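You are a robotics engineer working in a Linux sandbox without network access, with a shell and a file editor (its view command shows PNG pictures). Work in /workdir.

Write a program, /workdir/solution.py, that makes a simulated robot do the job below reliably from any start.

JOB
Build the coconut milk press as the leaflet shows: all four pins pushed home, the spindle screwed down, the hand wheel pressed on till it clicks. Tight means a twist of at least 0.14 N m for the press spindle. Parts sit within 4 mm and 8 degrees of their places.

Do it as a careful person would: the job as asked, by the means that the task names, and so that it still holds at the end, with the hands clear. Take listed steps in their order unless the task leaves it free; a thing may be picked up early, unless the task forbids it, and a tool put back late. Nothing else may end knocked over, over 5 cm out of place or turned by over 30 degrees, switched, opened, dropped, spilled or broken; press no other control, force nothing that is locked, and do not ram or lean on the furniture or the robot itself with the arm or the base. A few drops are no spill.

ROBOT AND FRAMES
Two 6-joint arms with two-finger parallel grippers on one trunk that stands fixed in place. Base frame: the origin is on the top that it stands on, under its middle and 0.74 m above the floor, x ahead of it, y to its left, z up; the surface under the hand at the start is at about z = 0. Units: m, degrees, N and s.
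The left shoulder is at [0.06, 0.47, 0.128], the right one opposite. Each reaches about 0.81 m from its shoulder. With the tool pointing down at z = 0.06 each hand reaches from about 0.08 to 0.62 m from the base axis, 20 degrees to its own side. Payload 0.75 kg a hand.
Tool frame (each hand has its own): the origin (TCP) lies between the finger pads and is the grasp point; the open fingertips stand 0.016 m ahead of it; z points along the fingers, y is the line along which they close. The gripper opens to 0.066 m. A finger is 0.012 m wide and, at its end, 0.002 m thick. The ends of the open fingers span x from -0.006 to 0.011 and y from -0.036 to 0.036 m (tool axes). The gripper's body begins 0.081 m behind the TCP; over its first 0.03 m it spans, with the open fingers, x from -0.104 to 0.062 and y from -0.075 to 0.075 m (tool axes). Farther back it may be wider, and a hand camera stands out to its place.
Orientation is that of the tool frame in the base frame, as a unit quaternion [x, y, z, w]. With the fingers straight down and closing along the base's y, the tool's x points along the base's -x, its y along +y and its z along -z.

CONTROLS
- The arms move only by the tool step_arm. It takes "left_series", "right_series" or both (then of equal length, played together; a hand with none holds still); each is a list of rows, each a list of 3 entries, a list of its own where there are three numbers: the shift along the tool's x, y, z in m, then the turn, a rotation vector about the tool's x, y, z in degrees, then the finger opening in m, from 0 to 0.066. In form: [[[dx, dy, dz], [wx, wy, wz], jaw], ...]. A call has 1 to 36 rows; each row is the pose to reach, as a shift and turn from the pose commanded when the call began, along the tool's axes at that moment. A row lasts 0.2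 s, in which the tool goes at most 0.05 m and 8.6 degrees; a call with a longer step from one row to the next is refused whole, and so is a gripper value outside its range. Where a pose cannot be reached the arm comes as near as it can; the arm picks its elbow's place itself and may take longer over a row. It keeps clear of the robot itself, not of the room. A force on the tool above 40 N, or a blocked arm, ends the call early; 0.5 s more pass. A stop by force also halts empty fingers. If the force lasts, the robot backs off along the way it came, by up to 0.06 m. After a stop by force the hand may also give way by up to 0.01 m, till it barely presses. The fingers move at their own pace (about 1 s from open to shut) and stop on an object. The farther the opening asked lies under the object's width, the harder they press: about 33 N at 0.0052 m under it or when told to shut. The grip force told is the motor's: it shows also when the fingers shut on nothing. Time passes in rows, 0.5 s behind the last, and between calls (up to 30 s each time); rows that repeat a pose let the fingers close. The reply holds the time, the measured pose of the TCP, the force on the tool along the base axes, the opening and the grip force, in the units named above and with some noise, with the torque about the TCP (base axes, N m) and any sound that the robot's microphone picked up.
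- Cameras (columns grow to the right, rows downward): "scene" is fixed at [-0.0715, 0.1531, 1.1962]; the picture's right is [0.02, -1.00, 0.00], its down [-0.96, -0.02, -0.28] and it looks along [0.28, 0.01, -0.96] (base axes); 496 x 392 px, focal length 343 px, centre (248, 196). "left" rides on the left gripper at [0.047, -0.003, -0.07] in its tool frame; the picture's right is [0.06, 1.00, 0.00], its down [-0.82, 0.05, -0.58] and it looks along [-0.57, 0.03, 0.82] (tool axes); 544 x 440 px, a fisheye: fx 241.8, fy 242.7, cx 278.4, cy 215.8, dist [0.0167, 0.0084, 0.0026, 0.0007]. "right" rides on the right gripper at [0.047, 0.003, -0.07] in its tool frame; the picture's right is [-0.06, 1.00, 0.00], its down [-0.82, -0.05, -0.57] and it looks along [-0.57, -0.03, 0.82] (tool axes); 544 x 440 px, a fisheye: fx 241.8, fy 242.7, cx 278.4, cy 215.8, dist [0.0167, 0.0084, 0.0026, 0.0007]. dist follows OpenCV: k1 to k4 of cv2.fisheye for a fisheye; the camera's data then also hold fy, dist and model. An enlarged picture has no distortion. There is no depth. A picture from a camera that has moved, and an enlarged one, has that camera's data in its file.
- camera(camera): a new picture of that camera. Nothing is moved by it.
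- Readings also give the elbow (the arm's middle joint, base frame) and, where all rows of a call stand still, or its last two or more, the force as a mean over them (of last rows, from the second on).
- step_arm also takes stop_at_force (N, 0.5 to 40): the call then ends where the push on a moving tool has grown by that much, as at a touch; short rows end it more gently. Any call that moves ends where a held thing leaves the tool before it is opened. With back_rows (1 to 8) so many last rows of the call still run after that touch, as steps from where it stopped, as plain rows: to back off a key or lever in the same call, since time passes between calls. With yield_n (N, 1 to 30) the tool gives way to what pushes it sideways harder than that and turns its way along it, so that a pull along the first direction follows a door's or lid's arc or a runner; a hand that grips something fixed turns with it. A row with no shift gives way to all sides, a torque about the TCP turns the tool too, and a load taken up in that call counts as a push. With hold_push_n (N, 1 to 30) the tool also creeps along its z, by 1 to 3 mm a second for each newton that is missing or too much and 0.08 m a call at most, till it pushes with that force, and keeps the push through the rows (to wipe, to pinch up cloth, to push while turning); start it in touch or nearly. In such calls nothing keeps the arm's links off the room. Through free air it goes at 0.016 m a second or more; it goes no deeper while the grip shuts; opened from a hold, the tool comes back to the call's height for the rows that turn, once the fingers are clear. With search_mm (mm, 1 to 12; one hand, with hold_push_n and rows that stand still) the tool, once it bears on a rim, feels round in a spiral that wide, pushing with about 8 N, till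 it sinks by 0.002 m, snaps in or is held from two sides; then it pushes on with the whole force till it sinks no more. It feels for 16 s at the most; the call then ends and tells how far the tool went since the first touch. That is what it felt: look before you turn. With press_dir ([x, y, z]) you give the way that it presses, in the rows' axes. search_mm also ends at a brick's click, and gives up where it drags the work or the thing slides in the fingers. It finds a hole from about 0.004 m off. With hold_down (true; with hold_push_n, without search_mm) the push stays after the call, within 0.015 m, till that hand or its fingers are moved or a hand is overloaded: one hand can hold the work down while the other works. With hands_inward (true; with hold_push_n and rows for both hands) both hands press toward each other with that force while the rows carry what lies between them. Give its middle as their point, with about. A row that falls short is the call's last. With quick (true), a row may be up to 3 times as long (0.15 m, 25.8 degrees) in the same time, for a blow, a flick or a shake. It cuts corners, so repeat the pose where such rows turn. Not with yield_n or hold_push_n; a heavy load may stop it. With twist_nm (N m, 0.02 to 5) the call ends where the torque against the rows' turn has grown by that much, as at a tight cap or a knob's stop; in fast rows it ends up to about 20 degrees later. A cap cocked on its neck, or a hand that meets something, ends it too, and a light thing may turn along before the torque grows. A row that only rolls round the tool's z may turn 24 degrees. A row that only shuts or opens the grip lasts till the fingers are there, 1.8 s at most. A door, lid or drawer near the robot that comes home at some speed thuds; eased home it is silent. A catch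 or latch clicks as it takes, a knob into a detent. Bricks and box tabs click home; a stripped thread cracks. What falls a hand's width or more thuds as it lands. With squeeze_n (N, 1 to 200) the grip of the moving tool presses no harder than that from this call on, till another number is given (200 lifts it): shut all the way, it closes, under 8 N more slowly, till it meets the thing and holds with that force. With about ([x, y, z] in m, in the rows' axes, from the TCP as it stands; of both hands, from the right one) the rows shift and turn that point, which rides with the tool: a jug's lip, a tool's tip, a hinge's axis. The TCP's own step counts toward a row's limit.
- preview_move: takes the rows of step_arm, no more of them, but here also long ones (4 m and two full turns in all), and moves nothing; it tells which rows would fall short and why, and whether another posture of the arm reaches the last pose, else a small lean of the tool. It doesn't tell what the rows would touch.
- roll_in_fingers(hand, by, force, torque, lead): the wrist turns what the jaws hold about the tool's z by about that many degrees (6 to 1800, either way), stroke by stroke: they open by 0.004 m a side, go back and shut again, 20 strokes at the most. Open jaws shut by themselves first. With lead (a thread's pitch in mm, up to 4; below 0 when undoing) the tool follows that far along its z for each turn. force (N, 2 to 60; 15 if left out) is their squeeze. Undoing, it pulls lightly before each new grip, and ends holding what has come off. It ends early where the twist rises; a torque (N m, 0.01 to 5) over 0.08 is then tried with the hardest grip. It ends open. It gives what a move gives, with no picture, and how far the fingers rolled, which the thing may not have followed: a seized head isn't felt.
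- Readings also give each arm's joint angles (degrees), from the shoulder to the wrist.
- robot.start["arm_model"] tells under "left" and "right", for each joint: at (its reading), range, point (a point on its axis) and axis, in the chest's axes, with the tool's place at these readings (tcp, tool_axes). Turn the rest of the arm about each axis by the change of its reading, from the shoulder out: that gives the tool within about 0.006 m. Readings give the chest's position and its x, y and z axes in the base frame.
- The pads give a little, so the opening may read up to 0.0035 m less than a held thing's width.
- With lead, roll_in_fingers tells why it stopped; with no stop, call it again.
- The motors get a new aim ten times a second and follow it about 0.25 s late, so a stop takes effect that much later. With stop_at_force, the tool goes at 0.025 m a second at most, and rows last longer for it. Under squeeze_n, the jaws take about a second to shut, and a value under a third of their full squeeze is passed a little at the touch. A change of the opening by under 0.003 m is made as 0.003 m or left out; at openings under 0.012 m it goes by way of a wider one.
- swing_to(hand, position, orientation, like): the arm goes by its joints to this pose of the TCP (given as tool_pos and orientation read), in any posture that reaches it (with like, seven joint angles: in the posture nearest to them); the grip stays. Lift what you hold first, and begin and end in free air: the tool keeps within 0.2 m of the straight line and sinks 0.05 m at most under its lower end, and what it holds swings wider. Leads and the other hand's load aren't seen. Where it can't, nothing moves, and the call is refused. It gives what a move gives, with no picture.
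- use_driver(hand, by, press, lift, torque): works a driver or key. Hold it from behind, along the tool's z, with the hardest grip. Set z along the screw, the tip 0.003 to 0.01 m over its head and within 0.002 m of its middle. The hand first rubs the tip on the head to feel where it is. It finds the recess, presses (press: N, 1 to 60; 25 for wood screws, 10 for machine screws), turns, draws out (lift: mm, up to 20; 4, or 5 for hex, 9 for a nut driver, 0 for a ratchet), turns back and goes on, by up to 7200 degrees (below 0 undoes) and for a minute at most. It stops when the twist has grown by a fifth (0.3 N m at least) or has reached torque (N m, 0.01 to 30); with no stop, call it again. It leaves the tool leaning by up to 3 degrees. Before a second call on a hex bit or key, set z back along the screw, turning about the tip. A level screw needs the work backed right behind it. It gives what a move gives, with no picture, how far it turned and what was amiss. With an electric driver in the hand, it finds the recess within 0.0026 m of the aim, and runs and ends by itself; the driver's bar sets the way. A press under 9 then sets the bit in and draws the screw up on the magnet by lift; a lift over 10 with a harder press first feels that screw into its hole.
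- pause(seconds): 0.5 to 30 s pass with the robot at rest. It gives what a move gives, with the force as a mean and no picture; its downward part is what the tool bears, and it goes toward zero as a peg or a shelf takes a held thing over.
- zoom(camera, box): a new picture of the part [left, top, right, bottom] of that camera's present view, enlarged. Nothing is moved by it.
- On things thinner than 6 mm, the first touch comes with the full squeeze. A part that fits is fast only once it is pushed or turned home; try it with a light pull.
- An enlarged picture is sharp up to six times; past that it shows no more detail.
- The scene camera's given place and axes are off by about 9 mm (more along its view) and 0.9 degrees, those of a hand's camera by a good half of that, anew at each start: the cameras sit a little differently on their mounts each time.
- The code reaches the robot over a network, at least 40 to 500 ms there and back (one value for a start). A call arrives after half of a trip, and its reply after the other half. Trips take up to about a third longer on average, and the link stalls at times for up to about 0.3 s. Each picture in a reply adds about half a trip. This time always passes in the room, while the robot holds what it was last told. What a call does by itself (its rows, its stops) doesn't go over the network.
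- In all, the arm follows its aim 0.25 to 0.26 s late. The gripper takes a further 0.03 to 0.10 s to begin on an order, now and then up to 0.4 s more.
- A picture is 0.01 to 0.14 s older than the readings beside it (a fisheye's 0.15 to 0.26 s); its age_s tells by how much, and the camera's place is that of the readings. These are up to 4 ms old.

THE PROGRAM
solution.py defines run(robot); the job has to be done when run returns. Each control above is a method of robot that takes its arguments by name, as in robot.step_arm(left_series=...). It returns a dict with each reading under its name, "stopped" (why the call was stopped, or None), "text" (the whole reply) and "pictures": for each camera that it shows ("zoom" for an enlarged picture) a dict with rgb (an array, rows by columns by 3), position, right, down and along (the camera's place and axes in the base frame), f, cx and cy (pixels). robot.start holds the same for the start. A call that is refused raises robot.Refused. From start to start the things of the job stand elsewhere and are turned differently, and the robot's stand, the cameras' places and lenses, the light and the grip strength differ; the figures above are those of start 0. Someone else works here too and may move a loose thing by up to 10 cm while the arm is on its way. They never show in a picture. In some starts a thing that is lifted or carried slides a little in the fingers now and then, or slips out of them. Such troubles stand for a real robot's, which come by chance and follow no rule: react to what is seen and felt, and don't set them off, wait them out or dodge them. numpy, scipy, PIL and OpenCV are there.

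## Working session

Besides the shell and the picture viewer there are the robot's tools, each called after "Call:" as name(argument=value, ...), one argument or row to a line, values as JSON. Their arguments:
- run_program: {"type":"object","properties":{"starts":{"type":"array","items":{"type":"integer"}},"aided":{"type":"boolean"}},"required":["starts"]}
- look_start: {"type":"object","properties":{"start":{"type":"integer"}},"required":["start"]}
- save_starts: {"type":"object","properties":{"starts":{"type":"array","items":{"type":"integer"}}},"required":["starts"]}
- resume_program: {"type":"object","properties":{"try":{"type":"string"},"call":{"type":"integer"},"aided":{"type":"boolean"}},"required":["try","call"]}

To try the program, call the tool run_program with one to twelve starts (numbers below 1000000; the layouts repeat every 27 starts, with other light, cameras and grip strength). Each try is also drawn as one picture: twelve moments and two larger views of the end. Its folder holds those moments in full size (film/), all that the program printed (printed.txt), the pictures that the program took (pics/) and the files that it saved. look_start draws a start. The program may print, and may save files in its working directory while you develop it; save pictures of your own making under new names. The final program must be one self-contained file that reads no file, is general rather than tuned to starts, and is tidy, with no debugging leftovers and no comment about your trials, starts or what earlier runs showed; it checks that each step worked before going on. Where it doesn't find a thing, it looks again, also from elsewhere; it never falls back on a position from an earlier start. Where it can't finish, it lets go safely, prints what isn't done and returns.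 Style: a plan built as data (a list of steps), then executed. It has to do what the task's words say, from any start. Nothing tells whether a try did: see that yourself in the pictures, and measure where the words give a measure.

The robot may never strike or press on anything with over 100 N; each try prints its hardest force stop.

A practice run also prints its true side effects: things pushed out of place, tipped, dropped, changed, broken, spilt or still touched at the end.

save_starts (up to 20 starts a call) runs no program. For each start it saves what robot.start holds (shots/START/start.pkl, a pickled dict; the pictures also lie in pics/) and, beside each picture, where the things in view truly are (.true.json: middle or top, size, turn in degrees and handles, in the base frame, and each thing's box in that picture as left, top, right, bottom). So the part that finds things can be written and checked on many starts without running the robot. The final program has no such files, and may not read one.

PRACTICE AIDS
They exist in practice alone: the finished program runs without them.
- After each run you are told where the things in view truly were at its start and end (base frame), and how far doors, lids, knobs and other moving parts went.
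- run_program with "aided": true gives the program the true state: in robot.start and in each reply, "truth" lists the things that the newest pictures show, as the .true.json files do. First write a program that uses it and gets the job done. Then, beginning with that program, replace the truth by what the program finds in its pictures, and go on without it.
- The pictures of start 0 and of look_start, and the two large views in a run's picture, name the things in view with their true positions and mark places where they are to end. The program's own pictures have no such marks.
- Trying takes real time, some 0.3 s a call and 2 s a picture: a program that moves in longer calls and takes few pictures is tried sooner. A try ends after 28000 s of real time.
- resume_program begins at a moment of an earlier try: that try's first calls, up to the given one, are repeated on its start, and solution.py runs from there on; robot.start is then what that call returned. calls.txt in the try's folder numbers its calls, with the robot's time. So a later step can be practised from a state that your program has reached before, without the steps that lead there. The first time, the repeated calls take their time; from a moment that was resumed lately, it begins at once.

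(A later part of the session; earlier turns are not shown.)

```bash
cd /workdir && cat src/n_run.py src/m_build.py exp/devlog.py
```

```text
# ---------------------------------------------------------------- the plan

def at(x, y, z):
    return shift(x * MM, y * MM, z * MM)


def pin_seat(host, y, z):
    return Seat(host, at(-45, y, z) @ turn(EY, 90), depth=24, play=1.8, way=EX, lead=76.5, short=32.5, slack=2, force=8)


Step = collections.namedtuple('Step', 'words part seat finish', defaults=[None])

PLAN = [
    Step('stand the cup in its ring', 'cup', Seat('base', at(CUP_X, 0, PLATE), depth=5.3, play=1.4)),
    Step('set the pan on the pedestal, spout over the cup', 'pan', Seat('base', at(0, 0, 46.3), depth=5, play=1.4)),
    Step('lay the drain disc in the pan', 'disc', Seat('base', at(0, 0, 53.1), depth=15.2, play=2)),
    Step('stand the sleeve on the disc', 'sleeve', Seat('disc', at(0, 0, 5), depth=6, play=2, sliding=True)),
    Step('lower the plunger into the sleeve', 'plunger', Seat('sleeve', at(0, 0, 6), depth=52, play=1.5, sliding=True)),
    Step('stand the right upright in its mortise', 'upright', Seat('base', at(0, -POST_Y, 16.1), depth=30, play=1.8)),
    Step('stand the left upright in its mortise', 'upright', Seat('base', at(0, POST_Y, 16.1), depth=30, play=1.8)),
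    Step('lay the beam on the uprights', 'beam', Seat('base', at(0, 0, 158.1), depth=30, play=1.8)),
    Step('push the lower right pin home', 'pin', pin_seat('base', -POST_Y, 31.2), Builder.push_home),
    Step('push the lower left pin home', 'pin', pin_seat('base', POST_Y, 31.2), Builder.push_home),
    Step('push the upper right pin home', 'pin', pin_seat('beam', -POST_Y, 15), Builder.push_home),
    Step('push the upper left pin home', 'pin', pin_seat('beam', POST_Y, 15), Builder.push_home),
    Step('screw the spindle down tight', 'spindle', Seat('beam', at(0, 0, -22.6), depth=40, play=1.5, short=14.5, slack=2),
         Builder.screw_down),
    Step('press the hand wheel on till it clicks', 'wheel', Seat('beam', at(0, 0, 49.7), depth=5, play=1.2, short=8.7, slack=2.5),
         Builder.click_on),
]


def persist(builder, action, tries):
    """Does something, clearing up and beginning anew after each trouble; tells whether it worked."""
    for attempt in range(tries):
        try:
            if attempt:
                builder.recover()
            action()
            return True
        except (Trouble, builder.bench.link.robot.Refused) as trouble:
            print('Trouble: %s.' % trouble)
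            log('TROUBLE', trouble)  # dev
    return False


def undone(builder):
    return [step for step in PLAN if step.seat not in builder.done]


def advance(builder):
    """Does the first step that isn't done, with an eye on those that follow."""
    if builder.shaken:
        builder.look_over()
    steps = undone(builder)
    for step in steps[:1]:
        if step.seat not in builder.filled:
            builder.fit([(KINDS[later.part], later.seat) for later in steps])
        if step.finish:
            step.finish(builder, step.seat)
        builder.done.add(step.seat)
        builder.venture, builder.shaken = None, step is PLAN[-1]


def withdraw(builder):
    builder.recover()
    for hand in SIDE:
        builder.bench.park(hand)


def run(robot):
    robot = Counted(robot)  # dev
    builder = Builder(robot) if fresh(robot) else None  # dev: builder = Builder(robot)
    builder, first = resumed(robot, builder)  # dev
    if first >= 0 or persist(builder, builder.scout.begin, 3):  # dev: if persist(builder, builder.scout.begin, 3):
        for _ in range(2 * len(PLAN)):
            checkpoint(builder, len(builder.done))  # dev
            if not (undone(builder) or builder.shaken) or not persist(builder, lambda: advance(builder), 7):
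                break
    persist(builder, lambda: withdraw(builder), 4)
    for step in undone(builder):
        print('Not done: %s.' % step.words)
    if not undone(builder):
        print('The press is built.')
    finale(builder)  # dev


# ---------------------------------------------------------------- pressing and screwing

SCREW_PITCH, SCREW_GRIP, TIGHT = 2.0 * MM, 68 * MM, 0.15


class Builder(Fitter):
    """Finishes what the fitter leaves short of its place."""

    def __init__(self, robot):
        super().__init__(robot)
        self.done = set()

    def confirm(self, seat, hand, reach):
        """Tells whether a part that may have gone `reach` mm along its axis is at its place; else it may be loose again."""
        name = self.filled[seat]
        if self.sits(name, seat, hand, seat.slack, own_doubt(self.bench.things[name], np.array([2, 2, reach]), 2)):
            return True
        aside, left, degrees = self.offset(name, seat)
        if name not in self.bench.things or aside > 4.5 * MM or left > seat.short + 4.5 * MM or degrees > 12:
            self.scout.settled.discard(self.filled.pop(seat))
        return False

    def look_over(self):
        """Looks at the fitted parts again, from the top down; a part that sits well vouches for its host."""
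        for seat in reversed(list(self.filled)):
            vouched = any(other.host == self.filled[seat] for other in self.filled)
            if seat in self.done and not vouched and not self.confirm(seat, None, 3):
                log('UNDONE', [step.words for step in PLAN if step.seat is seat])  # dev
                self.done.remove(seat)
        self.shaken = False

    # ---- pressing

    def pusher(self, name, start, end, way):
        """The hand, its turn and the point of its shut fingertips that push best from start to end."""
        count, best = 2500, (np.inf, None, None, None)
        turns = (hinge(True, DICE.uniform(-110, 110, count)) @ hinge(False, -DICE.uniform(0, 80, count)) @ DOWN
                 @ hinge(True, DICE.uniform(-180, 180, count)))
        ahead = way @ turns[:, :3, :3]
        turns, ahead = turns[ahead[:, 2] > 0.5], ahead[ahead[:, 2] > 0.5]
        tips = np.c_[np.clip(25 * ahead[:, 0], -5, 7), np.zeros(len(ahead)), np.full(len(ahead), 17)] * MM
        turns[:, :3, 3] = -np.einsum('nij,nj->ni', turns[:, :3, :3], tips)
        for hand in SIDE:
            obstacles = self.bench.obstacles(hand, [name], False)
            cost = 3 * (1 - ahead[:, 2]) + 4 * ahead[:, 1] ** 2
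            for point, share in ((start - 0.025 * way, 0.3), (start, 0.3), (end, 0.5)):
                cost = cost + share * self.planner.costs(hand, moved(turns, point), obstacles, hand_balls(0.0), 3 * MM)
            i = cost.argmin()
            best = min(best, (cost[i], hand, turns[i], tips[i]), key=lambda option: option[0])
        if best[1] is None:
            raise Trouble('no hand reaches the %s to press it' % name)
        log('pusher', '%.1f' % best[0], best[1], way @ best[2][:3, :3])  # dev
        return best[1:]

    def press(self, seat, face, enough):
        """Pushes a part toward its place by a point on it, ever harder till `enough(newtons, metres left)`."""
        bench, name, way = self.bench, self.filled[seat], seat.way(self.bench)
        hand, turned, tip = self.pusher(name, carry(bench.pose(name), face), carry(seat.home(bench), face), way)
        arm, kind = bench.arms[hand], bench.things[name]
        before = moved(turned, carry(bench.pose(name), face) - 0.025 * way)
        self.venture = hand, before
        bench.park(OTHER[hand])
        bench.go(hand, arm.solve(before))
        bench.inspect(hand, seat.host)
        bench.inspect(hand, name, own_doubt(kind, 2, 2))
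        start = carry(bench.pose(name), face)
        end = start + way * self.offset(name, seat)[1]
        end += (np.eye(3) - np.outer(way, way)) @ (carry(seat.home(bench), face) - end) / 2
        self.retreats[hand] = before, 0.0
        arm.grip(0.0)
        arm.line(moved(turned, start - 0.004 * way), 0.008)
        arm.settle(moved(turned, start - 0.003 * way), tip, 0.8 * MM, 3)
        force, left = 0.0, (end - carry(arm.pose, tip)) @ way
        with contextlib.suppress(Stopped):
            while force < 33:
                step = np.clip(left, 0.001, 0.008)
                arm.line(moved(turned, end - way * (left - step)), 0.004, np.r_[way, np.cross(turned[:3, :3] @ tip, way)] * force)
                earlier, left = left, (end - carry(arm.pose, tip)) @ way
                log('  press', force, (carry(arm.pose, tip) - end) / MM, bench.link.reply[hand + '_wrist_force'])  # dev
                if enough(force, left):
                    break
                force += 4 * (earlier - left < 0.5 * step or left < 0.001)
        self.belief.put(name, moved(kind.nearest(seat.home(bench), bench.pose(name)), -way * max(left, 0)), own_doubt(kind, 3, 2))
        arm.line(moved(turned, end - way * (max(left, 0) + 0.025)), 0.008)
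        del self.retreats[hand]
        arm.grip(OPEN)
        return hand

    def push_home(self, seat):
        for firm in (12, 24):
            hand = self.press(seat, np.zeros(3), lambda force, left: force >= firm and left < 1.5 * MM)
            if self.confirm(seat, hand, 8):
                return
            if seat not in self.filled:
                break
        raise Trouble('a pin does not go home')

    def click_on(self, seat):
        link = self.bench.link
        link.sounds = ''
        hand = self.press(seat, np.array([0, 0, 30 * MM]), lambda force, left: 'snap' in link.sounds or 'click' in link.sounds)
        if not self.confirm(seat, hand, 3):
            raise Trouble('the wheel does not go on')

    # ---- screwing

    def spanner(self, name):
        """The hand and its tool poses, about the spindle's collar, for the best clockwise stroke."""
        yaws, options = np.arange(720, 0, -5.0), []
        collar = carry(self.bench.pose(name), SCREW_GRIP * EZ)
        for hand in SIDE:
            obstacles = self.bench.obstacles(hand, [name], False)
            for tilt in (10, 20, 28, 36, 45):
                for flip in HALF_ROUND:
                    turns = hinge(True, yaws) @ turn(EY, tilt) @ DOWN @ flip @ frame(None, -PAD)
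                    tools = moved(turns, collar)
                    cost = self.planner.costs(hand, tools, obstacles, hand_balls(0.045))
                    cost[1:][np.abs(np.diff(posture(hand, tools), axis=0)).max(1) > 14] = np.inf
                    for count in (9, 15, 21, 27, 33):
                        worst = np.lib.stride_tricks.sliding_window_view(cost, count).max(1)
                        first = worst.argmin()
                        options.append((worst[first] + 130 / count, hand, turns[first:first + count]))
        cost, hand, turns = min(options, key=lambda option: option[0])
        if not np.isfinite(cost):
            raise Trouble('no hand can turn the spindle')
        log('spanner %.1f' % cost, hand, len(turns), 'tilt %.0f' % angle(turns[0, :3, 2], -EZ))  # dev
        return hand, turns

    def stroke(self, name, hand, turns, torque):
        """Grips the collar, turns it till the stroke ends or the torque is there, and opens; tells the degrees."""
        arm, collar = self.bench.arms[hand], carry(self.bench.pose(name), SCREW_GRIP * EZ)
        tools, whole = moved(turns, collar), 5.0 * (len(turns) - 1)
        here = np.argmin([gap(tool, arm.pose)[1] for tool in tools])
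        arm.follow(arm.solve(tools[here::-1]))
        arm.settle(tools[0], PAD, 0.7 * MM, 2)
        arm.grip(0.0)
        if not self.grips(name, hand):
            raise Trouble('the hand missed the spindle')
        tools[:, 2, 3] -= np.linspace(0, whole / 360 * SCREW_PITCH, len(tools))
        try:
            arm.follow(arm.solve(tools[1:]), push(-EZ, 3), twist_nm=torque)
            arm.relax()
            degrees = None
        except Stopped:
            degrees = gap(tools[0], arm.pose)[1]
        log('stroke', degrees, self.bench.link.reply[hand + '_wrist_torque'], self.bench.link.reply[hand + '_wrist_force'])  # dev
        arm.grip(0.044)
        arm.regain()
        return degrees

    def screw_down(self, seat):
        """Turns the spindle, stroke by stroke, till it bears on the plunger and twice holds against the wrist."""
        bench, name = self.bench, self.filled[seat]
        hand, turns = self.spanner(name)
        arm, kind, held = bench.arms[hand], bench.things[name], 0
        middle = moved(turns[len(turns) // 2], carry(bench.pose(name), SCREW_GRIP * EZ))
        self.venture = hand, middle
        bench.park(OTHER[hand])
        arm.jaw = OPEN
        bench.go(hand, arm.solve(middle @ shift(z=-0.045)))
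        heights = []
        while held < 2:
            bench.inspect(hand, seat.host)
            self.belief.loosen(name, own_doubt(kind, np.array([0.2, 0.2, 0.8]), 0.2))
            bench.inspect(hand, name, own_doubt(kind, np.array([0.5, 0.5, 2]), 0.5))
            heights.append(self.offset(name, seat)[1])
            if len(heights) > 3 * 360 / (5 * len(turns)) and heights[-int(3 * 360 / (5 * len(turns))) - 1] - heights[-1] < SCREW_PITCH / 2:
                if heights[-1] < 1.5 * MM:
                    break
                raise Trouble('the spindle turns without going down')
            if len(heights) == 1:
                self.retreats[hand], arm.jaw = (middle @ shift(z=-0.045), 0.044), 0.044
                arm.line(moved(turns[len(turns) // 2], carry(bench.pose(name), SCREW_GRIP * EZ)), 0.008)
            stopped = self.stroke(name, hand, turns, TIGHT * (1 + 0.45 * held)) is not None
            self.retreats[hand] = arm.pose @ shift(z=-0.045), 0.044
            held = held + 1 if stopped and heights[-1] < 2.5 * MM else 0
        arm.line(self.retreats.pop(hand)[0], 0.01)
        arm.grip(OPEN)
        if not self.confirm(seat, hand, 1):
            raise Trouble('the spindle is not down')


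import pickle, os, time
np.set_printoptions(suppress=True,linewidth=170,precision=1)
def six(M): return np.r_[M[:3,3]*1000,np.degrees(rotvec(M))].round(1)
LOGF=[None]; CALLS=[0]; SEEN=[]
def log(*a):
    if LOGF[0] is None: LOGF[0]=open('log.txt','w')
    LOGF[0].write('%d '%CALLS[0]+' '.join(map(str,a))+'\n'); LOGF[0].flush()
def seen(bench,view,name,shape,others,hidden,m,good,jolted):
    cam=bench.pose((view.camera,'camera')); k=len(SEEN); SEEN.append(0)
    log('   see#%d'%k,view.camera,name,'q%.2f w%d s%.1f'%(m.quality,m.weight,m.surprise),six(inv(bench.pose(name))@m.pose),('' if good else 'BAD')+('JOLT' if jolted else ''))
    with open('seen.pkl','ab') as f:
        pickle.dump(dict(k=k,name=name,camera=view.camera,jpg=cv2.imencode('.jpg',view.rgb,[1,96])[1],f=view.focal,c=view.centre,cam=cam,prior=bench.pose(name),cov=bench.belief.spread(name,(view.camera,'camera')),found=m.pose,q=m.quality,widths=view.widths,
            things={n:(kd.name,bench.pose(n)) for n,kd in bench.things.items()},tools={h:bench.pose(h) for h in SIDE},joints={h:bench.belief.wrist(h)[0] for h in SIDE}),f)
class Counted:
    def __init__(s,robot): s.r=robot; s.start=robot.start; s.Refused=robot.Refused; s.truth=None
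    def __getattr__(s,n):
        def f(**k):
            CALLS[0]+=1; r=getattr(s.r,n)(**k)
            if r.get('truth'): s.truth=r['truth']
            snd=[l for l in r.get('text','').split('\n') if any(w in l for w in('sound','heard','click','thud','crack'))]
            if snd: log('SOUND',snd)
            open('texts.txt','a').write('#%d %s\n%s\n'%(CALLS[0],n,r.get('text','')))
            return r
        return f
TRUE={'steel cup':('cup',0),'spouted drip pan':('pan',90),'drain disc':('disc',0),'perforated sleeve':('sleeve',0),'wooden plunger':('plunger',0),'pine upright':('upright',-90),'cross beam':('beam',90),'cross pin':('pin',90),'press spindle':('spindle',90),'hand wheel':('wheel',30),'upright holder':('holder',90),'pin rest':('rest',90)}
def true_poses(things):
    out=[]
    for t in things:
        if t['name'] not in TRUE: continue
        k,dy=TRUE[t['name']]; K=KINDS[k]; P=shift(*t['centre'][:2])@turn(EZ,t['yaw']+dy)
        if k=='pin': P=P@shift(-0.038,0,0.014)@turn(EY,90)
        elif k=='upright' and t['tilt']>45: P=P@turn(EZ,90)@K.rests[1 if t['foot_top_z'][1]<0.028 else 2]
        else: P=P@K.rests[0]
        out.append((k,P))
    return out
def register():
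    import sys,types
    m=sys.modules['devmod']=types.ModuleType('devmod')
    for n,c in list(globals().items()):
        if isinstance(c,type) and c.__module__ in (__name__,'devmod'): c.__module__='devmod'; setattr(m,n,c)
def shared():
    return {**{'kind:'+n:k for n,k in KINDS.items()},**{'seat:%d'%i:s.seat for i,s in enumerate(PLAN)}}
def checkpoint(builder,tag):
    register(); bench=builder.bench; ids={id(v):k for k,v in shared().items()}; ids[id(bench.link.robot)]='robot'
    class P(pickle.Pickler):
        def persistent_id(s,o): return ids.get(id(o))
    field=bench.clutter.field; bench.clutter.field=None
    if os.path.exists('cp_%s.pkl'%tag): tag='%s.%d'%(tag,CALLS[0])
    with open('cp_%s.pkl'%tag,'wb') as f: P(f).dump((builder,CALLS[0]))
    bench.clutter.field=field
def resumed(robot,builder):
    if builder is not None: return builder,-1
    path=open('/workdir/exp/resume.txt').read().strip(); register(); S=shared(); S['robot']=robot
    class U(pickle.Unpickler):
        def persistent_load(s,k): return S[k]
    builder,CALLS[0]=U(open(path,'rb')).load(); builder.bench.clutter=Clutter(builder.bench.clutter.heights)
    k=int(path.split('cp_')[1].split('.')[0])
    if not hasattr(builder,'done'): builder.done={s.seat for s in PLAN[:k]}; builder.shaken=k==len(PLAN); builder.scout.settled.discard('holder')
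    return builder,k
def fresh(robot): return robot.start['clock']<1
def finale(builder):
    b=builder.bench
    v=b.eyes.look('scene',carry(b.pose('base'),[(x,y,z) for x in (-0.13,0.06) for y in (-0.13,0.13) for z in (0,0.25)]),0.01)
    cv2.imwrite('final.jpg',v.rgb[:,:,::-1]); log('END cpu %.0f'%time.process_time())
def truth_vs(bench,name):
    T=[P for k,P in true_poses(bench.link.robot.truth or []) if k==bench.things[name].name]
    raw=[t for t in bench.link.robot.truth or [] if TRUE.get(t['name'],(0,))[0]==bench.things[name].name]
    if raw:
        t=min(raw,key=lambda t:norm(np.array(t['centre'])-carry(bench.pose(name),bench.things[name].shape.middle)))
        log('TRUTH',name,t['centre'],t['yaw'],t['tilt'],t['foot_top_z'],'belief',(carry(bench.pose(name),bench.things[name].shape.middle)*1000).round(1))
def charted(scout,finders):
    h=scout.bench.clutter.heights; im=cv2.applyColorMap(np.clip(h/0.3*255,0,255).astype(np.uint8),cv2.COLORMAP_JET); im[h==0]=40; im[(h==0)&(scout.tops>0)]=90
    im=cv2.resize(im,None,fx=5,fy=5,interpolation=cv2.INTER_NEAREST)
    for n,k in scout.bench.things.items():
        for p in carry(scout.bench.pose(n),k.skin[:,:3]): cv2.circle(im,tuple(((p[:2]-SQUARES[0,0,:2])/SQUARE*5+2)[::-1].astype(int)),1,(255,255,255),-1)
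    cv2.imwrite('chart%d.png'%CALLS[0],im[::-1,::-1])
    for i,f in enumerate(finders):
        o=f.view.rgb[:,:,::-1].copy(); o[(f.covered>0)&(cv2.erode(f.covered,np.ones((3,3)))==0)]=(0,0,255); cv2.imwrite('view%d_%d.jpg'%(CALLS[0],i),o)
def truth_all(bench):
    T=true_poses(bench.link.robot.truth or [])
    log('ERR',' '.join('%s:%.0f'%(n.replace(' ',''),1000*min([norm((carry(P,k.shape.middle)-carry(bench.pose(n),k.shape.middle))[:2]) for kk,P in T if kk==k.name]+[0.999])) for n,k in bench.things.items()))
```

Call:
resume_program(
  try="031_start14",
  call=663,
)

```text
start 14: the program ran to its end; ended at 1776 s after 329 calls; force stops 0; side effects: none; picture: runs/033_start14/film.png
truly, at the start (base frame, m): steel cup middle [0.211, 0.219, 0.017], turned 94.0 degrees; spouted drip pan middle [0.178, 0.01, 0.011], turned -157.0 degrees; drain disc middle [0.432, -0.169, 0.015], turned 44.0 degrees; perforated sleeve middle [0.197, -0.222, 0.029], turned -77.0 degrees; wooden plunger middle [0.611, 0.345, 0.035], turned 53.0 degrees; pine upright middle [0.508, 0.109, 0.086], turned -160.0 degrees; pine upright middle [0.439, 0.435, 0.086], turned 99.0 degrees; cross beam middle [0.552, 0.216, 0.016], turned -21.0 degrees; cross pin middle [0.268, 0.416, 0.014], turned -93.0 degrees; cross pin middle [0.266, 0.38, 0.014], turned -93.0 degrees; cross pin middle [0.264, 0.344, 0.014], turned -93.0 degrees; cross pin middle [0.262, 0.308, 0.014], turned -93.0 degrees; press spindle middle [0.142, 0.357, 0.013], turned -34.0 degrees; hand wheel middle [0.421, 0.551, 0.015], turned -115.0 degrees; steel spindle middle [0.385, -0.545, 0.085], turned -90.0 degrees; brass back plate middle [0.435, -0.395, 0.02], turned 0.0 degrees
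truly, at the end (base frame, m): steel cup middle [0.303, 0.084, 0.027], turned 139.0 degrees; spouted drip pan middle [0.379, 0.086, 0.057], turned -90.0 degrees; drain disc middle [0.395, 0.086, 0.068], turned 30.0 degrees; perforated sleeve middle [0.394, 0.085, 0.087], turned -152.0 degrees; wooden plunger middle [0.395, 0.084, 0.099], turned 23.0 degrees; pine upright middle [0.395, 0.175, 0.102], turned -90.0 degrees; pine upright middle [0.395, -0.005, 0.102], turned 90.0 degrees; cross beam middle [0.396, 0.085, 0.174], turned -90.0 degrees; cross pin middle [0.388, 0.175, 0.172], turned -90.0 degrees; cross pin middle [0.387, -0.005, 0.172], turned -91.0 degrees; cross pin middle [0.388, 0.175, 0.03], turned -90.0 degrees; cross pin middle [0.388, -0.005, 0.03], turned -90.0 degrees; press spindle middle [0.396, 0.085, 0.178], turned 123.0 degrees; hand wheel middle [0.396, 0.085, 0.223], turned 143.0 degrees; brown mailer right wall top middle [0.103, 0.73, 0.002], turned to 0.0 degrees (shut 90.0, open 0.0); brown mailer right inner wall middle [0.103, 0.698, 0.002], turned to 0.0 degrees (shut 90.0, open 0.0)
truly, parts that move: brown mailer right wall top turns from 90 (shut) to 0 (open) degrees: 0 at the start, 0 to 0 on the way, 0 at the end; brown mailer right inner wall turns from 90 (shut) to 0 (open) degrees: 0 at the start, 0 to 0 on the way, 0 at the end; brown mailer right lid wing turns from 90 (shut) to 0 (open) degrees: 0 at the start, 0 to 0 on the way, 0 at the end; brown mailer right back ear turns from 90 (shut) to 0 (open) degrees: 0 at the start, 0 to 0 on the way, 0 at the end
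The press is built.
```

```bash
cd /workdir && cat src/l_fit.py
```

```text
# ---------------------------------------------------------------- choosing how to move a part

def moved(pose, vector):
    return frame(None, vector) @ pose


def push(way, newtons):
    return np.r_[way * newtons, 0, 0, 0]


class Seat:
    """A place for a part: `pose` in the frame of `host`; lengths in mm.

    The hand takes the part `depth` far in along `way`, with `play` to either side and its point `lead` first.
    It lets go `short` of the place, and the rest of the way is pressed or screwed, to within `slack`.
    A `sliding` host can be pushed about, and is centred on the base along with the part.
    """

    def __init__(self, host, pose, depth, play, way=-EZ, lead=0.0, short=0.0, slack=3.0, force=4.0, sliding=False):
        self.host, self.offset, self.heading, self.force, self.sliding = host, pose, np.array(way), force, sliding
        self.depth, self.play, self.lead, self.short, self.slack = np.array([depth, play, lead, short, slack]) * MM

    def way(self, bench):
        return bench.pose(self.host)[:3, :3] @ self.heading

    def home(self, bench):
        return bench.pose(self.host) @ self.offset

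    def pose(self, bench):
        return moved(self.home(bench), -self.short * self.way(bench))


class Hop:
    """One move of a part: the hand takes it by `grasp` and leaves it in the seat, turned by `like`."""

    def __init__(self, name, hand, grasp, seat, like, cost):
        self.name, self.hand, self.grasp, self.seat, self.like, self.cost = name, hand, grasp, seat, like, cost


def cheapest(hops):
    log('hops', [(h.name, h.hand[0], h.seat.host, round(float(h.cost), 1), round(angle(h.grasp[:3, 2], -EZ))) for h in hops if np.isfinite(h.cost)])  # dev
    return min((hop for hop in hops if np.isfinite(hop.cost)), key=lambda hop: hop.cost, default=None)


def standoffs(kind, grasps):
    """How far behind each grasp the hand has to be to be clear of the part."""
    backs = np.array([0.035, 0.05, 0.065, 0.08, 0.1])
    poses = grasps[:, None] @ np.array([shift(z=-back) for back in backs])
    room = Obstacles([(kind.shape, np.eye(4))], floor=-1.0).room(poses, hand_balls(kind.jaw))
    return backs[np.minimum((room < 0.012).sum(1), len(backs) - 1)]


class Planner:
    """Chooses hands, grasps and, where one grasp won't do, a spot on the bench to take a new one."""

    def __init__(self, bench):
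        self.bench, self.shunned = bench, []

    def costs(self, hand, tools, obstacles, balls, least=1.5 * MM):
        """The awkwardness of tool poses, more so for those that have given trouble."""
        cost = awkwardness(hand, tools, obstacles, balls, least)
        for other, tool in self.shunned:
            near = np.linalg.norm(tools[..., :3, 3] - tool[:3, 3], axis=-1) < 0.02
            cost += 2.0 * (other == hand) * near * ((tools[..., :3, :3] * tool[:3, :3]).sum((-1, -2)) > 2.8)
        return cost

    def grasp_costs(self, hand, name, poses, grasps, rise):
        """The cost of each grasp (columns) of the part at each of the poses (rows)."""
        kind = self.bench.things[name]
        obstacles, balls = self.bench.obstacles(hand, [name], False), hand_balls(kind.jaw)
        tools = poses[:, None] @ grasps
        cost = self.costs(hand, tools, obstacles, balls)
        i, j = np.nonzero(np.isfinite(cost))
        if len(i):
            behind = tools[i, j].copy()
            behind[:, :3, 3] -= behind[:, :3, 2] * standoffs(kind, grasps)[j, None]
            for there in (behind, (behind + tools[i, j]) / 2, moved(tools[i, j], rise)):
                cost[i, j] += 0.2 * awkwardness(hand, there, obstacles, balls)
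        return cost

    def starts(self, name, out=0.045 * EZ):
        """Each hand's cost of each grasp of the part where it lies."""
        kind, pose = self.bench.things[name], self.bench.pose(name)
        poses = (pose @ kind.levelling(pose))[None]
        return {hand: self.grasp_costs(hand, name, poses, kind.grasps, out)[0] + kind.strain() for hand in SIDE}

    def ease(self, name, imagined):
        """The cost of the part's best grasp if other things stood at these poses."""
        with self.bench.imagining(imagined):
            return min(map(np.min, self.starts(name).values()))

    def free_spots(self, name, berth=0.015, rest=None):
        """Resting poses of the part on free parts of the bench, with a berth round them if there are such."""
        kind, obstacles = self.bench.things[name], self.bench.obstacles('left', [name], False)
        obstacles.floor = -1.0
        if rest is None:
            rest = min(kind.rests, key=lambda rest: abs(abs(rest[2, 2]) - abs(self.bench.pose(name)[2, 2])))
        yaws = [0] if kind.period(rest) == 1 else range(0, 360, 45)
        poses = np.array([shift(x, y) @ turn(EZ, yaw) @ rest for x in np.arange(0.1, 0.56, 0.03)
                          for y in np.arange(-0.25, 0.6, 0.03) for yaw in yaws])
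        room = obstacles.room(poses, kind.skin)
        poses, room = poses[room > 0.015], room[room > 0.015]
        middle = np.abs(poses[:, 1, 3] - (self.bench.pose(name)[1, 3] + 0.1) / 4) + 0.5 * np.abs(poses[:, 0, 3] - 0.25)
        order = np.argsort(middle + (room < berth) + DICE.uniform(0, 0.15, len(poses)))
        return poses[order[:int(np.clip((room > berth).sum(), 20, 90))]]

    def direct(self, name, seat, starts):
        """Each hand's best hop straight into the seat, and its cost of each grasp there."""
        kind, bench = self.bench.things[name], self.bench
        likes, spin = seat.pose(bench) @ kind.turns, kind.levelling(bench.pose(name))
        ends, hops = {}, []
        for hand in SIDE:
            into = self.grasp_costs(hand, name, likes[:1] if kind.round else likes, kind.grasps,
                                    -seat.way(bench) * (seat.depth + 0.025))
            into = 1.5 * (into[0, np.array(kind.turned)] if kind.round else into)
            total, ends[hand] = starts[hand] + into, into.min(0) + kind.strain()
            like, grasp = np.unravel_index(total.argmin(), total.shape)
            hops.append(Hop(name, hand, spin @ kind.grasps[grasp], seat, kind.turns[like] @ inv(spin), total[like, grasp]))
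        return hops, ends

    def relayed(self, name, starts, ends, imagined=None):
        """Each hand's best hop to a free spot, from where a second one leads on: now, or when things stand as imagined."""
        kind, spots = self.bench.things[name], self.free_spots(name, 0.015 if imagined is None else 0.05)
        spin, hops = kind.levelling(self.bench.pose(name)), []
        if not len(spots):
            return []

        def at_spots(hand, costs):
            useful = [i for i in np.argsort(costs)[:120] if np.isfinite(costs[i])] or [0]
            return self.grasp_costs(hand, name, spots, kind.grasps[useful], 0.04 * EZ) + costs[useful], useful

        with self.bench.imagining(imagined or {}):
            onward = np.min([at_spots(hand, ends[hand])[0].min(1) for hand in SIDE], axis=0)
        for hand in SIDE:
            total, useful = at_spots(hand, starts[hand])
            total += onward[:, None] + 3.0
            spot, grasp = np.unravel_index(total.argmin(), total.shape)
            hops.append(Hop(name, hand, spin @ kind.grasps[useful[grasp]], Seat(None, spots[spot], 3, 4), inv(spin),
                            total[spot, grasp]))
        return hops

    def next_hop(self, outs, seat):
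        """The first move of the easiest way of one of these parts, each with its way out, into the seat."""
        starts = {name: self.starts(name, out) for name, out in outs.items()}
        options = {name: self.direct(name, seat, starts[name]) for name in outs}
        hops = [hop for option in options.values() for hop in option[0]]
        if min(hop.cost for hop in hops) > 5.0:
            for name in sorted(outs, key=lambda name: min(map(np.min, starts[name].values())))[:2]:
                hops += self.relayed(name, starts[name], options[name][1])
        return cheapest(hops)

    def rescue(self, jobs, lying):
        """A hop that takes one of the lying parts out of a place where the growing press would hem it in."""
        imagined = {}
        for kind, seat in jobs:
            names = [name for name in kind.names if name in lying and name not in imagined]
            if names and seat.host in self.bench.things:
                name = names[0]
                later = self.ease(name, imagined)
                if later > 5.0 and later > self.ease(name, {}) + 5.0:
                    starts = self.starts(name)
                    with self.bench.imagining(imagined):
                        ends = self.direct(name, seat, starts)[1]
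                    hop = cheapest(self.relayed(name, starts, ends, imagined))
                    if hop:
                        log('RESCUE', name, later)  # dev
                        return hop
                with self.bench.imagining(imagined):
                    imagined[name] = seat.home(self.bench)
        return None

    def clearing(self, names, lying):
        """A hop that moves aside a lying part which keeps the hands from one of these."""
        hard = min(self.ease(name, {}) for name in names)
        for cost, other in sorted((min(self.ease(name, {other: shift(z=1.0)}) for name in names), other) for other in lying
                                  if other not in names):
            kind = self.bench.things[other]
            ends = dict.fromkeys(SIDE, kind.strain())
            hop = cost < hard - 5.0 and cheapest(self.relayed(other, self.starts(other), ends, {}))
            if hop:
                log('CLEARING', other)  # dev
                return hop
        return None

    def way_down(self, name, hand):
        """The hop that leaves a part, as it is held, on a free spot: in a resting pose, or else as it hangs."""
        kind, grasp = self.bench.things[name], inv(self.bench.belief.value[name])
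        for rest in (None, lying(kind.shape, frame(self.bench.pose(name)[:3, :3]))):
            spots = self.free_spots(name, 0.05, rest)
            cost = self.grasp_costs(hand, name, spots, kind.turns @ grasp, 0.04 * EZ)
            if np.isfinite(cost).any():
                spot, like = np.unravel_index(cost.argmin(), cost.shape)
                return Hop(name, hand, grasp, Seat(None, spots[spot], 3, 4), kind.turns[like], cost[spot, like])
        raise Trouble('there is no spot to put the %s down' % name)


# ---------------------------------------------------------------- taking a part and putting it in its place

SEARCH = [((0, 0), 0), ((0, 0), 1), ((0, 0), 0.5), ((0.8, 0), 0.5), ((-0.4, 0.7), 0.5), ((-0.4, -0.7), 0.5),
          ((-1.2, 0), 0), ((0.6, 1), 0), ((0.6, -1), 0)]


def own_doubt(kind, millimetres, degrees):
    """A doubt in the part's own axes that leaves a round part's turn about its axis alone."""
    return doubt(millimetres, np.array([degrees, degrees, 0.01 if kind.round else degrees]))


class Fitter:
    """Brings parts into their seats, checks them there, and clears up after trouble."""

    def __init__(self, robot):
        self.bench = Bench(robot)
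        self.belief, self.scout, self.planner = self.bench.belief, Scout(self.bench), Planner(self.bench)
        self.left_in, self.filled = {}, {}
        self.retreats, self.venture, self.shaken = {}, None, False

    # ---- taking

    def way_out(self, name):
        """The shift that frees a part from where it lies."""
        seat = self.left_in.get(name)
        if seat is None or self.offset(name, seat)[0] > 0.02:
            return 0.045 * EZ
        return -seat.way(self.bench) * max(seat.depth + seat.short - self.offset(name, seat)[1] + 0.02, 0.02)

    def sight(self, hop, millimetres):
        """Looks at the part from the hand; tells where to grip it, or forgets it if it isn't there."""
        bench, kind = self.bench, self.bench.things[hop.name]
        jolt = kind.resting_doubt(bench.pose(hop.name), millimetres, millimetres)
        if not (bench.inspect(hop.hand, hop.name, jolt) or bench.inspect(hop.hand, hop.name, 4 * jolt)):
            self.scout.distrust(hop.name)
            raise Trouble('the %s is not where it was' % hop.name)
        return self.reachable(hop, bench.pose(hop.name) @ hop.grasp)

    def reachable(self, hop, tool):
        bench = self.bench
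        obstacles, balls = bench.obstacles(hop.hand, [hop.name], False), hand_balls(bench.things[hop.name].jaw)
        q = bench.arms[hop.hand].solve(tool)
        if leeway(q) < -5 or obstacles.arm_room(hop.hand, q[None], balls)[0] < -2.5 * MM:
            raise Trouble('the hand has no room with the %s as it is now' % hop.name)
        return tool

    def pick(self, hop):
        bench, name, hand = self.bench, hop.name, hop.hand
        arm, kind, out = bench.arms[hand], bench.things[name], self.way_out(name)
        back = shift(z=-standoffs(kind, hop.grasp[None])[0])
        self.venture = hand, bench.pose(name) @ hop.grasp
        bench.park(OTHER[hand])
        arm.jaw = OPEN
        bench.go(hand, arm.solve(bench.pose(name) @ hop.grasp @ back))
        grasp = self.sight(hop, 8)
        arm.jaw, self.retreats[hand] = kind.jaw, (grasp @ back, kind.jaw)
        arm.line(grasp @ back)
        arm.line(grasp @ shift(z=-0.024))
        grasp = self.sight(hop, 3)
        arm.settle(grasp @ shift(z=-0.022), PAD, 1.0 * MM, 3)
        arm.line(grasp, 0.008)
        arm.settle(grasp, PAD, 0.8 * MM, 3)
        log('at grasp', six(inv(grasp) @ arm.pose))  # dev
        arm.grip(0.0)
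        log('gripped', arm.width, bench.link.reply[hand + '_grasp_force'])  # dev
        if not self.grips(name, hand):
            self.belief.loosen(name, kind.resting_doubt(bench.pose(name), 5, 5))
            raise Trouble('the hand missed the %s' % name)
        self.belief.hang(name, hand)
        self.left_in.pop(name, None)
        self.retreats[hand] = moved(arm.pose, out), kind.jaw
        arm.line(moved(arm.pose, out), 0.01)
        del self.retreats[hand]
        self.check_hold(hop, 1.2, 2.5)
        log('in hand', six(hop.grasp @ self.belief.value[name]), arm.width)  # dev

    def grips(self, name, hand):
        kind = self.bench.things[name]
        return max(0.3 * kind.narrowest, kind.narrowest - 0.006) < self.bench.arms[hand].width < kind.widest + 0.006

    def slide(self, name, millimetres, degrees):
        """The covariance of a held part's shift between the pads and its turn about them."""
        link = adjoint(inv(self.belief.value[name]) @ frame(None, PAD))
        link[5] *= not self.bench.things[name].round
        return link @ doubt(millimetres * np.array([1, 0.6, 1]), degrees) @ link.T

    def look_in_hand(self, name, hand, millimetres, degrees):
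        """Follows the part as it shifts, sinks or swings in the fingers; tells whether it was seen."""
        bench, least = self.bench, self.bench.things[name].least
        self.belief.loosen(name, self.slide(name, millimetres, degrees))
        if not self.grips(name, hand):
            raise Trouble('the %s is not in the hand' % name)
        quality = bench.inspect(hand, name, self.slide(name, 4, 5))
        if quality < 1.3 * least:
            pose, pads = bench.pose(name), bench.pose(hand) @ frame(None, PAD)
            poses = [moved(pose, -depth * MM * EZ) for depth in (0, 15, 30, 45)]
            poses += [pads @ turn(EY, swung) @ inv(pads) @ pose for swung in (-40, -20, 20, 40)]
            quality += bench.pursue(hand, name, np.array(poses), self.slide(name, 7, 10), max(least, quality) + 0.06)
        return quality > 0

    def check_hold(self, hop, millimetres, degrees):
        """Makes sure that the part is still held about as it was taken."""
        if not self.look_in_hand(hop.name, hop.hand, millimetres, degrees):
            raise Trouble('the %s is not to be seen in the hand' % hop.name)
        off = hop.grasp @ self.belief.value[hop.name]
        if norm(carry(off, PAD) - PAD) > 0.015 or gap(off, np.eye(4))[1] > 18:
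            raise Trouble('the %s has slid in the fingers' % hop.name)

    # ---- putting

    def seated_tool(self, hop):
        """The tool's pose when the part, as it is held now, is in its seat."""
        kind, held = self.bench.things[hop.name], self.belief.value[hop.name]
        goal = hop.seat.pose(self.bench) @ hop.like
        if kind.round:
            goal = kind.nearest(goal, goal @ hop.grasp @ held)
        return goal @ inv(held)

    def lead(self, hop):
        """The point of the part that enters first, in the tool frame."""
        return carry(self.belief.value[hop.name], inv(hop.like)[:3] @ np.r_[0, 0, hop.seat.lead, 1])

    def depth_left(self, hop):
        lead = self.lead(hop)
        off = carry(self.seated_tool(hop), lead) - carry(self.bench.pose(hop.hand), lead)
        log('     off', -off / MM, self.bench.link.reply[hop.hand + '_wrist_force'])  # dev
        return off @ hop.seat.way(self.bench)

    def line_up(self, hop, millimetres, degrees):
        self.check_hold(hop, millimetres, degrees)
        self.bench.inspect(hop.hand, hop.seat.host)
        self.reachable(hop, self.seated_tool(hop))

    def enter(self, hop, aside):
        """Lines the part up before the seat's mouth and feels it in; tells whether it went in."""
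        arm, seat, way = self.bench.arms[hop.hand], hop.seat, hop.seat.way(self.bench)
        arm.line(moved(self.seated_tool(hop), -way * (seat.depth + 0.007)), 0.008)
        self.line_up(hop, 0.2, 0.3)
        mouth, lead = moved(self.seated_tool(hop), aside - way * seat.depth), self.lead(hop)
        arm.settle(moved(mouth, -way * 0.002), lead, max(0.3 * seat.play, 0.45 * MM))
        log('hover', aside / MM), self.depth_left(hop)  # dev
        for _ in range(4):
            arm.nudge(moved(mouth, way * min(0.004, seat.depth)), lead)
            if self.depth_left(hop) < seat.depth - min(0.003, seat.depth - 0.002):
                self.look_in_hand(hop.name, hop.hand, 0.3, 1.0)
                return self.depth_left(hop) < seat.depth - min(0.0025, seat.depth - 0.002)
        return False

    def lower(self, hop):
        """Takes the part the rest of the way; tells whether it got there."""
        arm, seat, way = self.bench.arms[hop.hand], hop.seat, hop.seat.way(self.bench)
        left, stuck = self.depth_left(hop), 0
        while left > MM and stuck < (4 if left > 0.002 else 1):
            step = min(0.012, left + 0.001)
            goal = moved(self.seated_tool(hop), -way * (left - step))
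            if stuck > 1:
                arm.stir(moved(goal, -way * step), way, 0.6 * stuck * MM, seat.force)
            else:
                arm.line(goal, 0.004, push(way, stuck * seat.force / 2))
            before, left = left, self.depth_left(hop)
            stuck = stuck + 1 if before - left < 0.3 * step else 0
        return left < 0.0025

    def misjudged(self, hop):
        """The shift that makes up for an error along the line of sight, as told by where the part met the seat's face."""
        self.line_up(hop, 0.2, 0.3)
        way, early = hop.seat.way(self.bench), self.depth_left(hop) - hop.seat.depth
        sight = unit(carry(self.bench.pose(hop.hand), self.lead(hop)) - self.bench.eyes.pose(hop.hand)[:3, 3])
        return 0.8 * (way - sight / max(sight @ way, 0.4)) * np.clip(early, -2.5 * MM, 2 * MM)

    def off_centre(self, name):
        return (self.bench.pose(name) - self.bench.pose('base'))[:3, 3] * (1, 1, 0)

    def centre(self, hop):
        """Slides the held part, and with it its host, to the base's axis."""
        arm, host = self.bench.arms[hop.hand], hop.seat.host
        for _ in range(2):
            self.look_in_hand(hop.name, hop.hand, 0.3, 0.5)
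            self.bench.inspect(hop.hand, 'base')
            log('off centre', self.off_centre(hop.name) / MM)  # dev
            if norm(self.off_centre(hop.name)) < 1.3 * MM:
                break
            self.belief.loosen(host, own_doubt(self.bench.things[host], np.array([2, 2, 0.1]), 0.2))
            arm.nudge(moved(arm.pose, -self.off_centre(hop.name)), self.lead(hop))

    def let_go(self, name, hand):
        arm, kind = self.bench.arms[hand], self.bench.things[name]
        arm.relax()
        self.retreats[hand] = arm.pose @ shift(z=-standoffs(kind, inv(self.belief.value[name])[None])[0]), kind.jaw
        self.belief.hang(name, None)
        self.belief.loosen(name, own_doubt(kind, 1.0, 1.5))
        arm.grip(kind.jaw)
        arm.line(self.retreats.pop(hand)[0], 0.012)
        arm.grip(OPEN)

    def insert(self, hop):
        """Feels for the seat round the place where it is seen, and takes the part in."""
        seat = hop.seat
        self.line_up(hop, 0.3, 0.5)
        across, bias = np.linalg.svd(seat.way(self.bench)[None])[2][1:], np.zeros(3)
        for aside, share in SEARCH:
            if not self.enter(hop, seat.play * np.array(aside) @ across + share * bias):
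                bias = self.misjudged(hop)
            elif self.lower(hop):
                self.left_in[hop.name] = seat
                return self.centre(hop) if seat.sliding else None
        raise Trouble('the %s does not go in' % hop.name)

    def put(self, hop):
        bench, hand, seat = self.bench, hop.hand, hop.seat
        self.venture = hand, self.reachable(hop, self.seated_tool(hop))
        before = moved(self.seated_tool(hop), -seat.way(bench) * (seat.depth + 0.025))
        bench.go(hand, bench.arms[hand].solve(before))
        self.retreats[hand] = before, bench.things[hop.name].jaw
        if seat.host:
            self.insert(hop)
        else:
            self.left_in.pop(hop.name, None)
            self.look_in_hand(hop.name, hand, 0.3, 0.5)
            self.lower(hop)
        self.let_go(hop.name, hand)

    # ---- checking

    def offset(self, name, seat):
        """How far the part lies beside its place and short of it, and by how many degrees it is turned."""
        kind, pose, way = self.bench.things[name], self.bench.pose(name), seat.way(self.bench)
        home = kind.nearest(seat.home(self.bench), pose)
        off = carry(home, kind.shape.middle) - carry(pose, kind.shape.middle)
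        log('   offset', name, -off / MM, '%.1f deg' % gap(home, pose)[1])  # dev
        return norm(off - (off @ way) * way), off @ way, gap(home, pose)[1]

    def sits(self, name, seat, hand, short, jolt):
        """Tells whether the part is in its seat, at most `short` of its place; it gets a second and a third look."""
        bench, seen = self.bench, 0
        for look in range(3):
            hand = bench.visit(name) if look or hand is None else hand
            if seat.host:
                bench.inspect(hand, seat.host)
            if bench.inspect(hand, name, jolt):
                aside, left, degrees = self.offset(name, seat)
                slack = 2 if left > 0.01 else 1
                if aside < 3.3 * MM * slack and -3 * MM < left < short and degrees < 6 * slack:
                    return True
                seen += 1
                if seen == 2:
                    break
        if not seen:
            bench.forget(name)
        return False

    def choose(self, jobs):
        """The next hop for the first of these jobs, each a kind and its seat."""
        (kind, seat), loose = jobs[0], self.scout.loose()
        names = [name for name in kind.names if name in loose]
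        names = [name for name in names if self.left_in.get(name) is seat] or names
        if not names:
            raise Trouble('the %s is not to be found' % kind.name)
        lying = [name for name in loose if self.bench.things[name].grasps is not None and name not in self.left_in]
        hop = self.planner.rescue(jobs, lying) or self.planner.next_hop({name: self.way_out(name) for name in names}, seat)
        if hop is None or hop.cost > 18.0:
            hop = self.planner.clearing(names, lying) or hop
        if hop is None:
            for name in names:
                self.scout.distrust(name)
            raise Trouble('no grasp brings the %s to its place' % kind.name)
        return hop

    def fit(self, jobs):
        """Brings the first job's part into its seat, and checks it there."""
        for _ in range(6):
            self.scout.review()
            hop = self.choose(jobs)
            self.pick(hop)
            self.put(hop)
            if hop.seat.host:
                return self.accept(hop.name, hop.seat, hop.hand)
            self.bench.inspect(hop.hand, hop.name, own_doubt(self.bench.things[hop.name], 3, 5))
        raise Trouble('the %s gets no nearer to its place' % jobs[0][0].name)

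    def accept(self, name, seat, hand):
        kind = self.bench.things[name]
        if not self.sits(name, seat, hand, seat.short + 3 * MM, own_doubt(kind, 3, 5)):
            raise Trouble('the %s does not sit in its place' % name)
        if seat.sliding and norm(self.off_centre(name)) > 3.3 * MM:
            raise Trouble('the %s stands off the middle' % name)
        pose = self.bench.pose(name)
        self.belief.relabel(name, min(kind.turns, key=lambda like: gap(pose @ like, seat.home(self.bench))[1]))
        self.filled[seat] = name
        self.scout.settled.add(name)

    # ---- after trouble

    def recover(self):
        """Leaves both hands empty and in free air."""
        bench = self.bench
        self.planner.shunned += [self.venture] if self.venture else []
        self.venture = None
        for hand, arm in bench.arms.items():
            if (hand in self.retreats or bench.held(hand)) and 'base' in bench.things:
                self.shaken |= norm((arm.pose - bench.pose('base'))[:2, 3]) < 0.17
            for name in bench.held(hand):
                if not self.grips(name, hand):
                    bench.forget(name)
            if hand in self.retreats:
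                pose, jaw = self.retreats.pop(hand)
                if not bench.held(hand):
                    arm.grip(jaw)
                arm.line(pose, 0.008)
            for name in bench.held(hand):
                seen = self.look_in_hand(name, hand, 2, 3)
                if seen and carry(bench.pose(name), bench.things[name].skin[:, :3])[:, 2].min() < 4 * MM:
                    self.let_go(name, hand)
                else:
                    self.put(self.planner.way_down(name, hand))
```

```bash
cd /workdir && grep -E "TROUBLE|GONE|FOUND|hops|PURSUE|UNDONE|RESCUE|CHECKPOINT|offset|SOUND|END|gripped|in hand" runs/033_start14/log.txt | cut -c1-200 | head -70; echo /workdir/runs/031_start16/cp_14.pkl > exp/resume.txt
```

```text
663 CHECKPOINT 12 call 663 clock 1150.2 cpu 1 rss ['155020']
665 hops [('spindle', 'l', 'beam', 55.0, 90), ('spindle', 'l', None, 15.5, 90)]
674 gripped 0.0174 26.8
676 in hand [ 0.7  1.6 -0.5  0.7 -0.5  0.5] 0.0174
688 hops [('spindle', 'l', 'beam', 5.0, 40), ('spindle', 'r', 'beam', 58.6, 90), ('spindle', 'l', None, 9.6, 80), ('spindle', 'r', None, 17.1, 90)]
698 gripped 0.029 26.5
700 in hand [ 0.8  1.5 -0.4  0.7 -2.6  0.1] 0.029
725    offset spindle [-0.8  0.6 11.6] 0.2 deg
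728    offset spindle [-0.7  0.8 11.3] 0.3 deg
737    offset spindle [-0.1  0.6 10.3] 0.2 deg
746    offset spindle [0.2 0.6 9.6] 0.6 deg
755    offset spindle [0.2 0.6 8.7] 0.7 deg
764    offset spindle [0.2 0.5 8. ] 0.7 deg
772    offset spindle [0.3 0.6 7.2] 0.8 deg
780    offset spindle [0.2 0.5 6.3] 0.8 deg
788    offset spindle [0.2 0.5 5.4] 0.8 deg
796    offset spindle [0.2 0.5 4.6] 0.9 deg
805    offset spindle [0.1 0.4 3.8] 0.9 deg
814    offset spindle [0.1 0.3 2.9] 0.8 deg
823    offset spindle [0.2 0.3 2.1] 0.9 deg
832    offset spindle [0.1 0.3 1.3] 0.9 deg
841    offset spindle [0.1 0.3 0.4] 0.9 deg
850    offset spindle [-0.2 -0.1  0. ] 0.5 deg
860    offset spindle [-0.3 -0.  -0.2] 0.4 deg
860 CHECKPOINT 13 call 860 clock 1581.6 cpu 11 rss ['155312']
861 hops [('wheel', 'l', 'beam', 2.3, 20)]
868 gripped 0.0538 26.7
870 in hand [ -2.9  -2.1 -13.4  -3.4   3.7   0. ] 0.0538
899    offset wheel [ 0.1 -0.1  1.3] 1.3 deg
902    offset wheel [-0.1 -0.1  1.4] 1.3 deg
909 SOUND ['heard: snap']
913    offset wheel [ 0.2 -0.2  0.3] 1.4 deg
913 CHECKPOINT 14 call 913 clock 1647.8 cpu 14 rss ['155312']
916    offset wheel [ 0.3 -0.5  0.6] 1.4 deg
919    offset spindle [-0.8  1.7  2.2] 1.7 deg
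922    offset spindle [-2.4  2.   3.5] 2.0 deg
922    offset spindle [-2.4  2.   3.5] 2.0 deg
922 UNDONE ['screw the spindle down tight']
925    offset pin 4 [-2.2 -0.3 -1.8] 1.1 deg
928    offset pin 4 [-2.1 -0.2 -1.8] 1.4 deg
928    offset pin 4 [-2.1 -0.2 -1.8] 1.4 deg
928 UNDONE ['push the upper left pin home']
931    offset pin 3 [-1.7 -0.4 -1.3] 2.6 deg
934    offset pin 2 [-1.2 -1.  -2.4] 5.6 deg
937    offset pin 1 [-0.3 -0.5 -1.2] 0.9 deg
940    offset upright 2 [ 0.3 -0.2  0.4] 0.2 deg
943    offset upright 1 [-0.4  0.8  0.3] 0.2 deg
946    offset plunger [ 0.6 -1.1 -0.1] 0.1 deg
949    offset pan [0.2 1.3 0.5] 0.3 deg
952    offset cup [ 1.  -1.3  0. ] 0.0 deg
955    offset pin 4 [-3.8  0.3 -0.7] 1.4 deg
965    offset pin 4 [-1.1  0.5 -0.9] 1.2 deg
965 CHECKPOINT 13.965 call 965 clock 1727.9 cpu 20 rss ['155312']
968    offset spindle [-1.6  1.5  1.6] 2.2 deg
978    offset spindle [-1.6  1.7  1.6] 2.5 deg
989    offset spindle [-2.3 -0.2  1.6] 2.4 deg
989 CHECKPOINT 14.989 call 989 clock 1762.4 cpu 21 rss ['155312']
992 END cpu 22
```

Call:
resume_program(
  try="031_start16",
  call=926,
)

```text
start 16: the program ran to its end; ended at 2702 s after 403 calls; force stops 0; side effects: none; picture: runs/034_start16/film.png
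truly, at the start (base frame, m): steel cup middle [0.283, -0.066, 0.017], turned -111.0 degrees; spouted drip pan middle [0.42, -0.111, 0.011], turned -121.0 degrees; drain disc middle [0.113, -0.102, 0.015], turned 39.0 degrees; perforated sleeve middle [0.105, 0.121, 0.029], turned 77.0 degrees; wooden plunger middle [0.363, 0.594, 0.035], turned 144.0 degrees; pine upright middle [0.5, 0.564, 0.086], turned 64.0 degrees; pine upright middle [0.509, 0.476, 0.086], turned 178.0 degrees; cross beam middle [0.315, 0.323, 0.016], turned -2.0 degrees; cross pin middle [0.216, 0.536, 0.014], turned -83.0 degrees; cross pin middle [0.22, 0.5, 0.014], turned -83.0 degrees; cross pin middle [0.224, 0.464, 0.014], turned -83.0 degrees; cross pin middle [0.229, 0.428, 0.014], turned -83.0 degrees; press spindle middle [0.57, 0.185, 0.013], turned -22.0 degrees; hand wheel middle [0.526, 0.302, 0.015], turned -87.0 degrees; steel spindle middle [0.385, -0.495, 0.085], turned -90.0 degrees; toothed fin middle [0.253, -0.476, 0.032], turned -180.0 degrees
truly, at the end (base frame, m): steel cup middle [0.301, 0.135, 0.027], turned -66.0 degrees; spouted drip pan middle [0.378, 0.135, 0.057], turned -90.0 degrees; drain disc middle [0.395, 0.134, 0.068], turned 69.0 degrees; perforated sleeve middle [0.395, 0.135, 0.087], turned 147.0 degrees; wooden plunger middle [0.394, 0.135, 0.099], turned 70.0 degrees; pine upright middle [0.395, 0.225, 0.102], turned 90.0 degrees; pine upright middle [0.395, 0.045, 0.102], turned 90.0 degrees; cross beam middle [0.395, 0.136, 0.174], turned -90.0 degrees; cross pin middle [0.388, 0.226, 0.03], turned -90.0 degrees; cross pin middle [0.388, 0.226, 0.172], turned -91.0 degrees; cross pin middle [0.388, 0.046, 0.172], turned -91.0 degrees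; cross pin middle [0.388, 0.045, 0.03], turned -90.0 degrees; press spindle middle [0.395, 0.136, 0.178], turned 145.0 degrees; hand wheel middle [0.395, 0.136, 0.223], turned -109.0 degrees; brown mailer right inner wall middle [0.103, 0.748, 0.002], turned to 0.0 degrees (shut 90.0, open 0.0); brown mailer right wall top middle [0.103, 0.78, 0.002], turned to 0.0 degrees (shut 90.0, open 0.0)
truly, parts that move: brown mailer right inner wall turns from 90 (shut) to 0 (open) degrees: 0 at the start, 0 to 0 on the way, 0 at the end; brown mailer right wall top turns from 90 (shut) to 0 (open) degrees: 0 at the start, 0 to 0 on the way, 0 at the end; brown mailer right back ear turns from 90 (shut) to 0 (open) degrees: 0 at the start, 0 to 0 on the way, 0 at the end
Trouble: the left arm cannot reach that far.
Trouble: the left arm was stopped in row 3 (left hand): the held thing left the tool; the commanded pose is now the measured one.
Trouble: the hand missed the spindle.
Trouble: the hand missed the spindle.
Trouble: the hand missed the spindle.
Trouble: the hand missed the spindle.
Trouble: the left arm was stopped in row 2 (left hand): the held thing left the tool; the commanded pose is now the measured one.
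Trouble: the hand missed the spindle.
Trouble: the hand missed the spindle.
Not done: screw the spindle down tight.
Not done: press the hand wheel on till it clicks.
```

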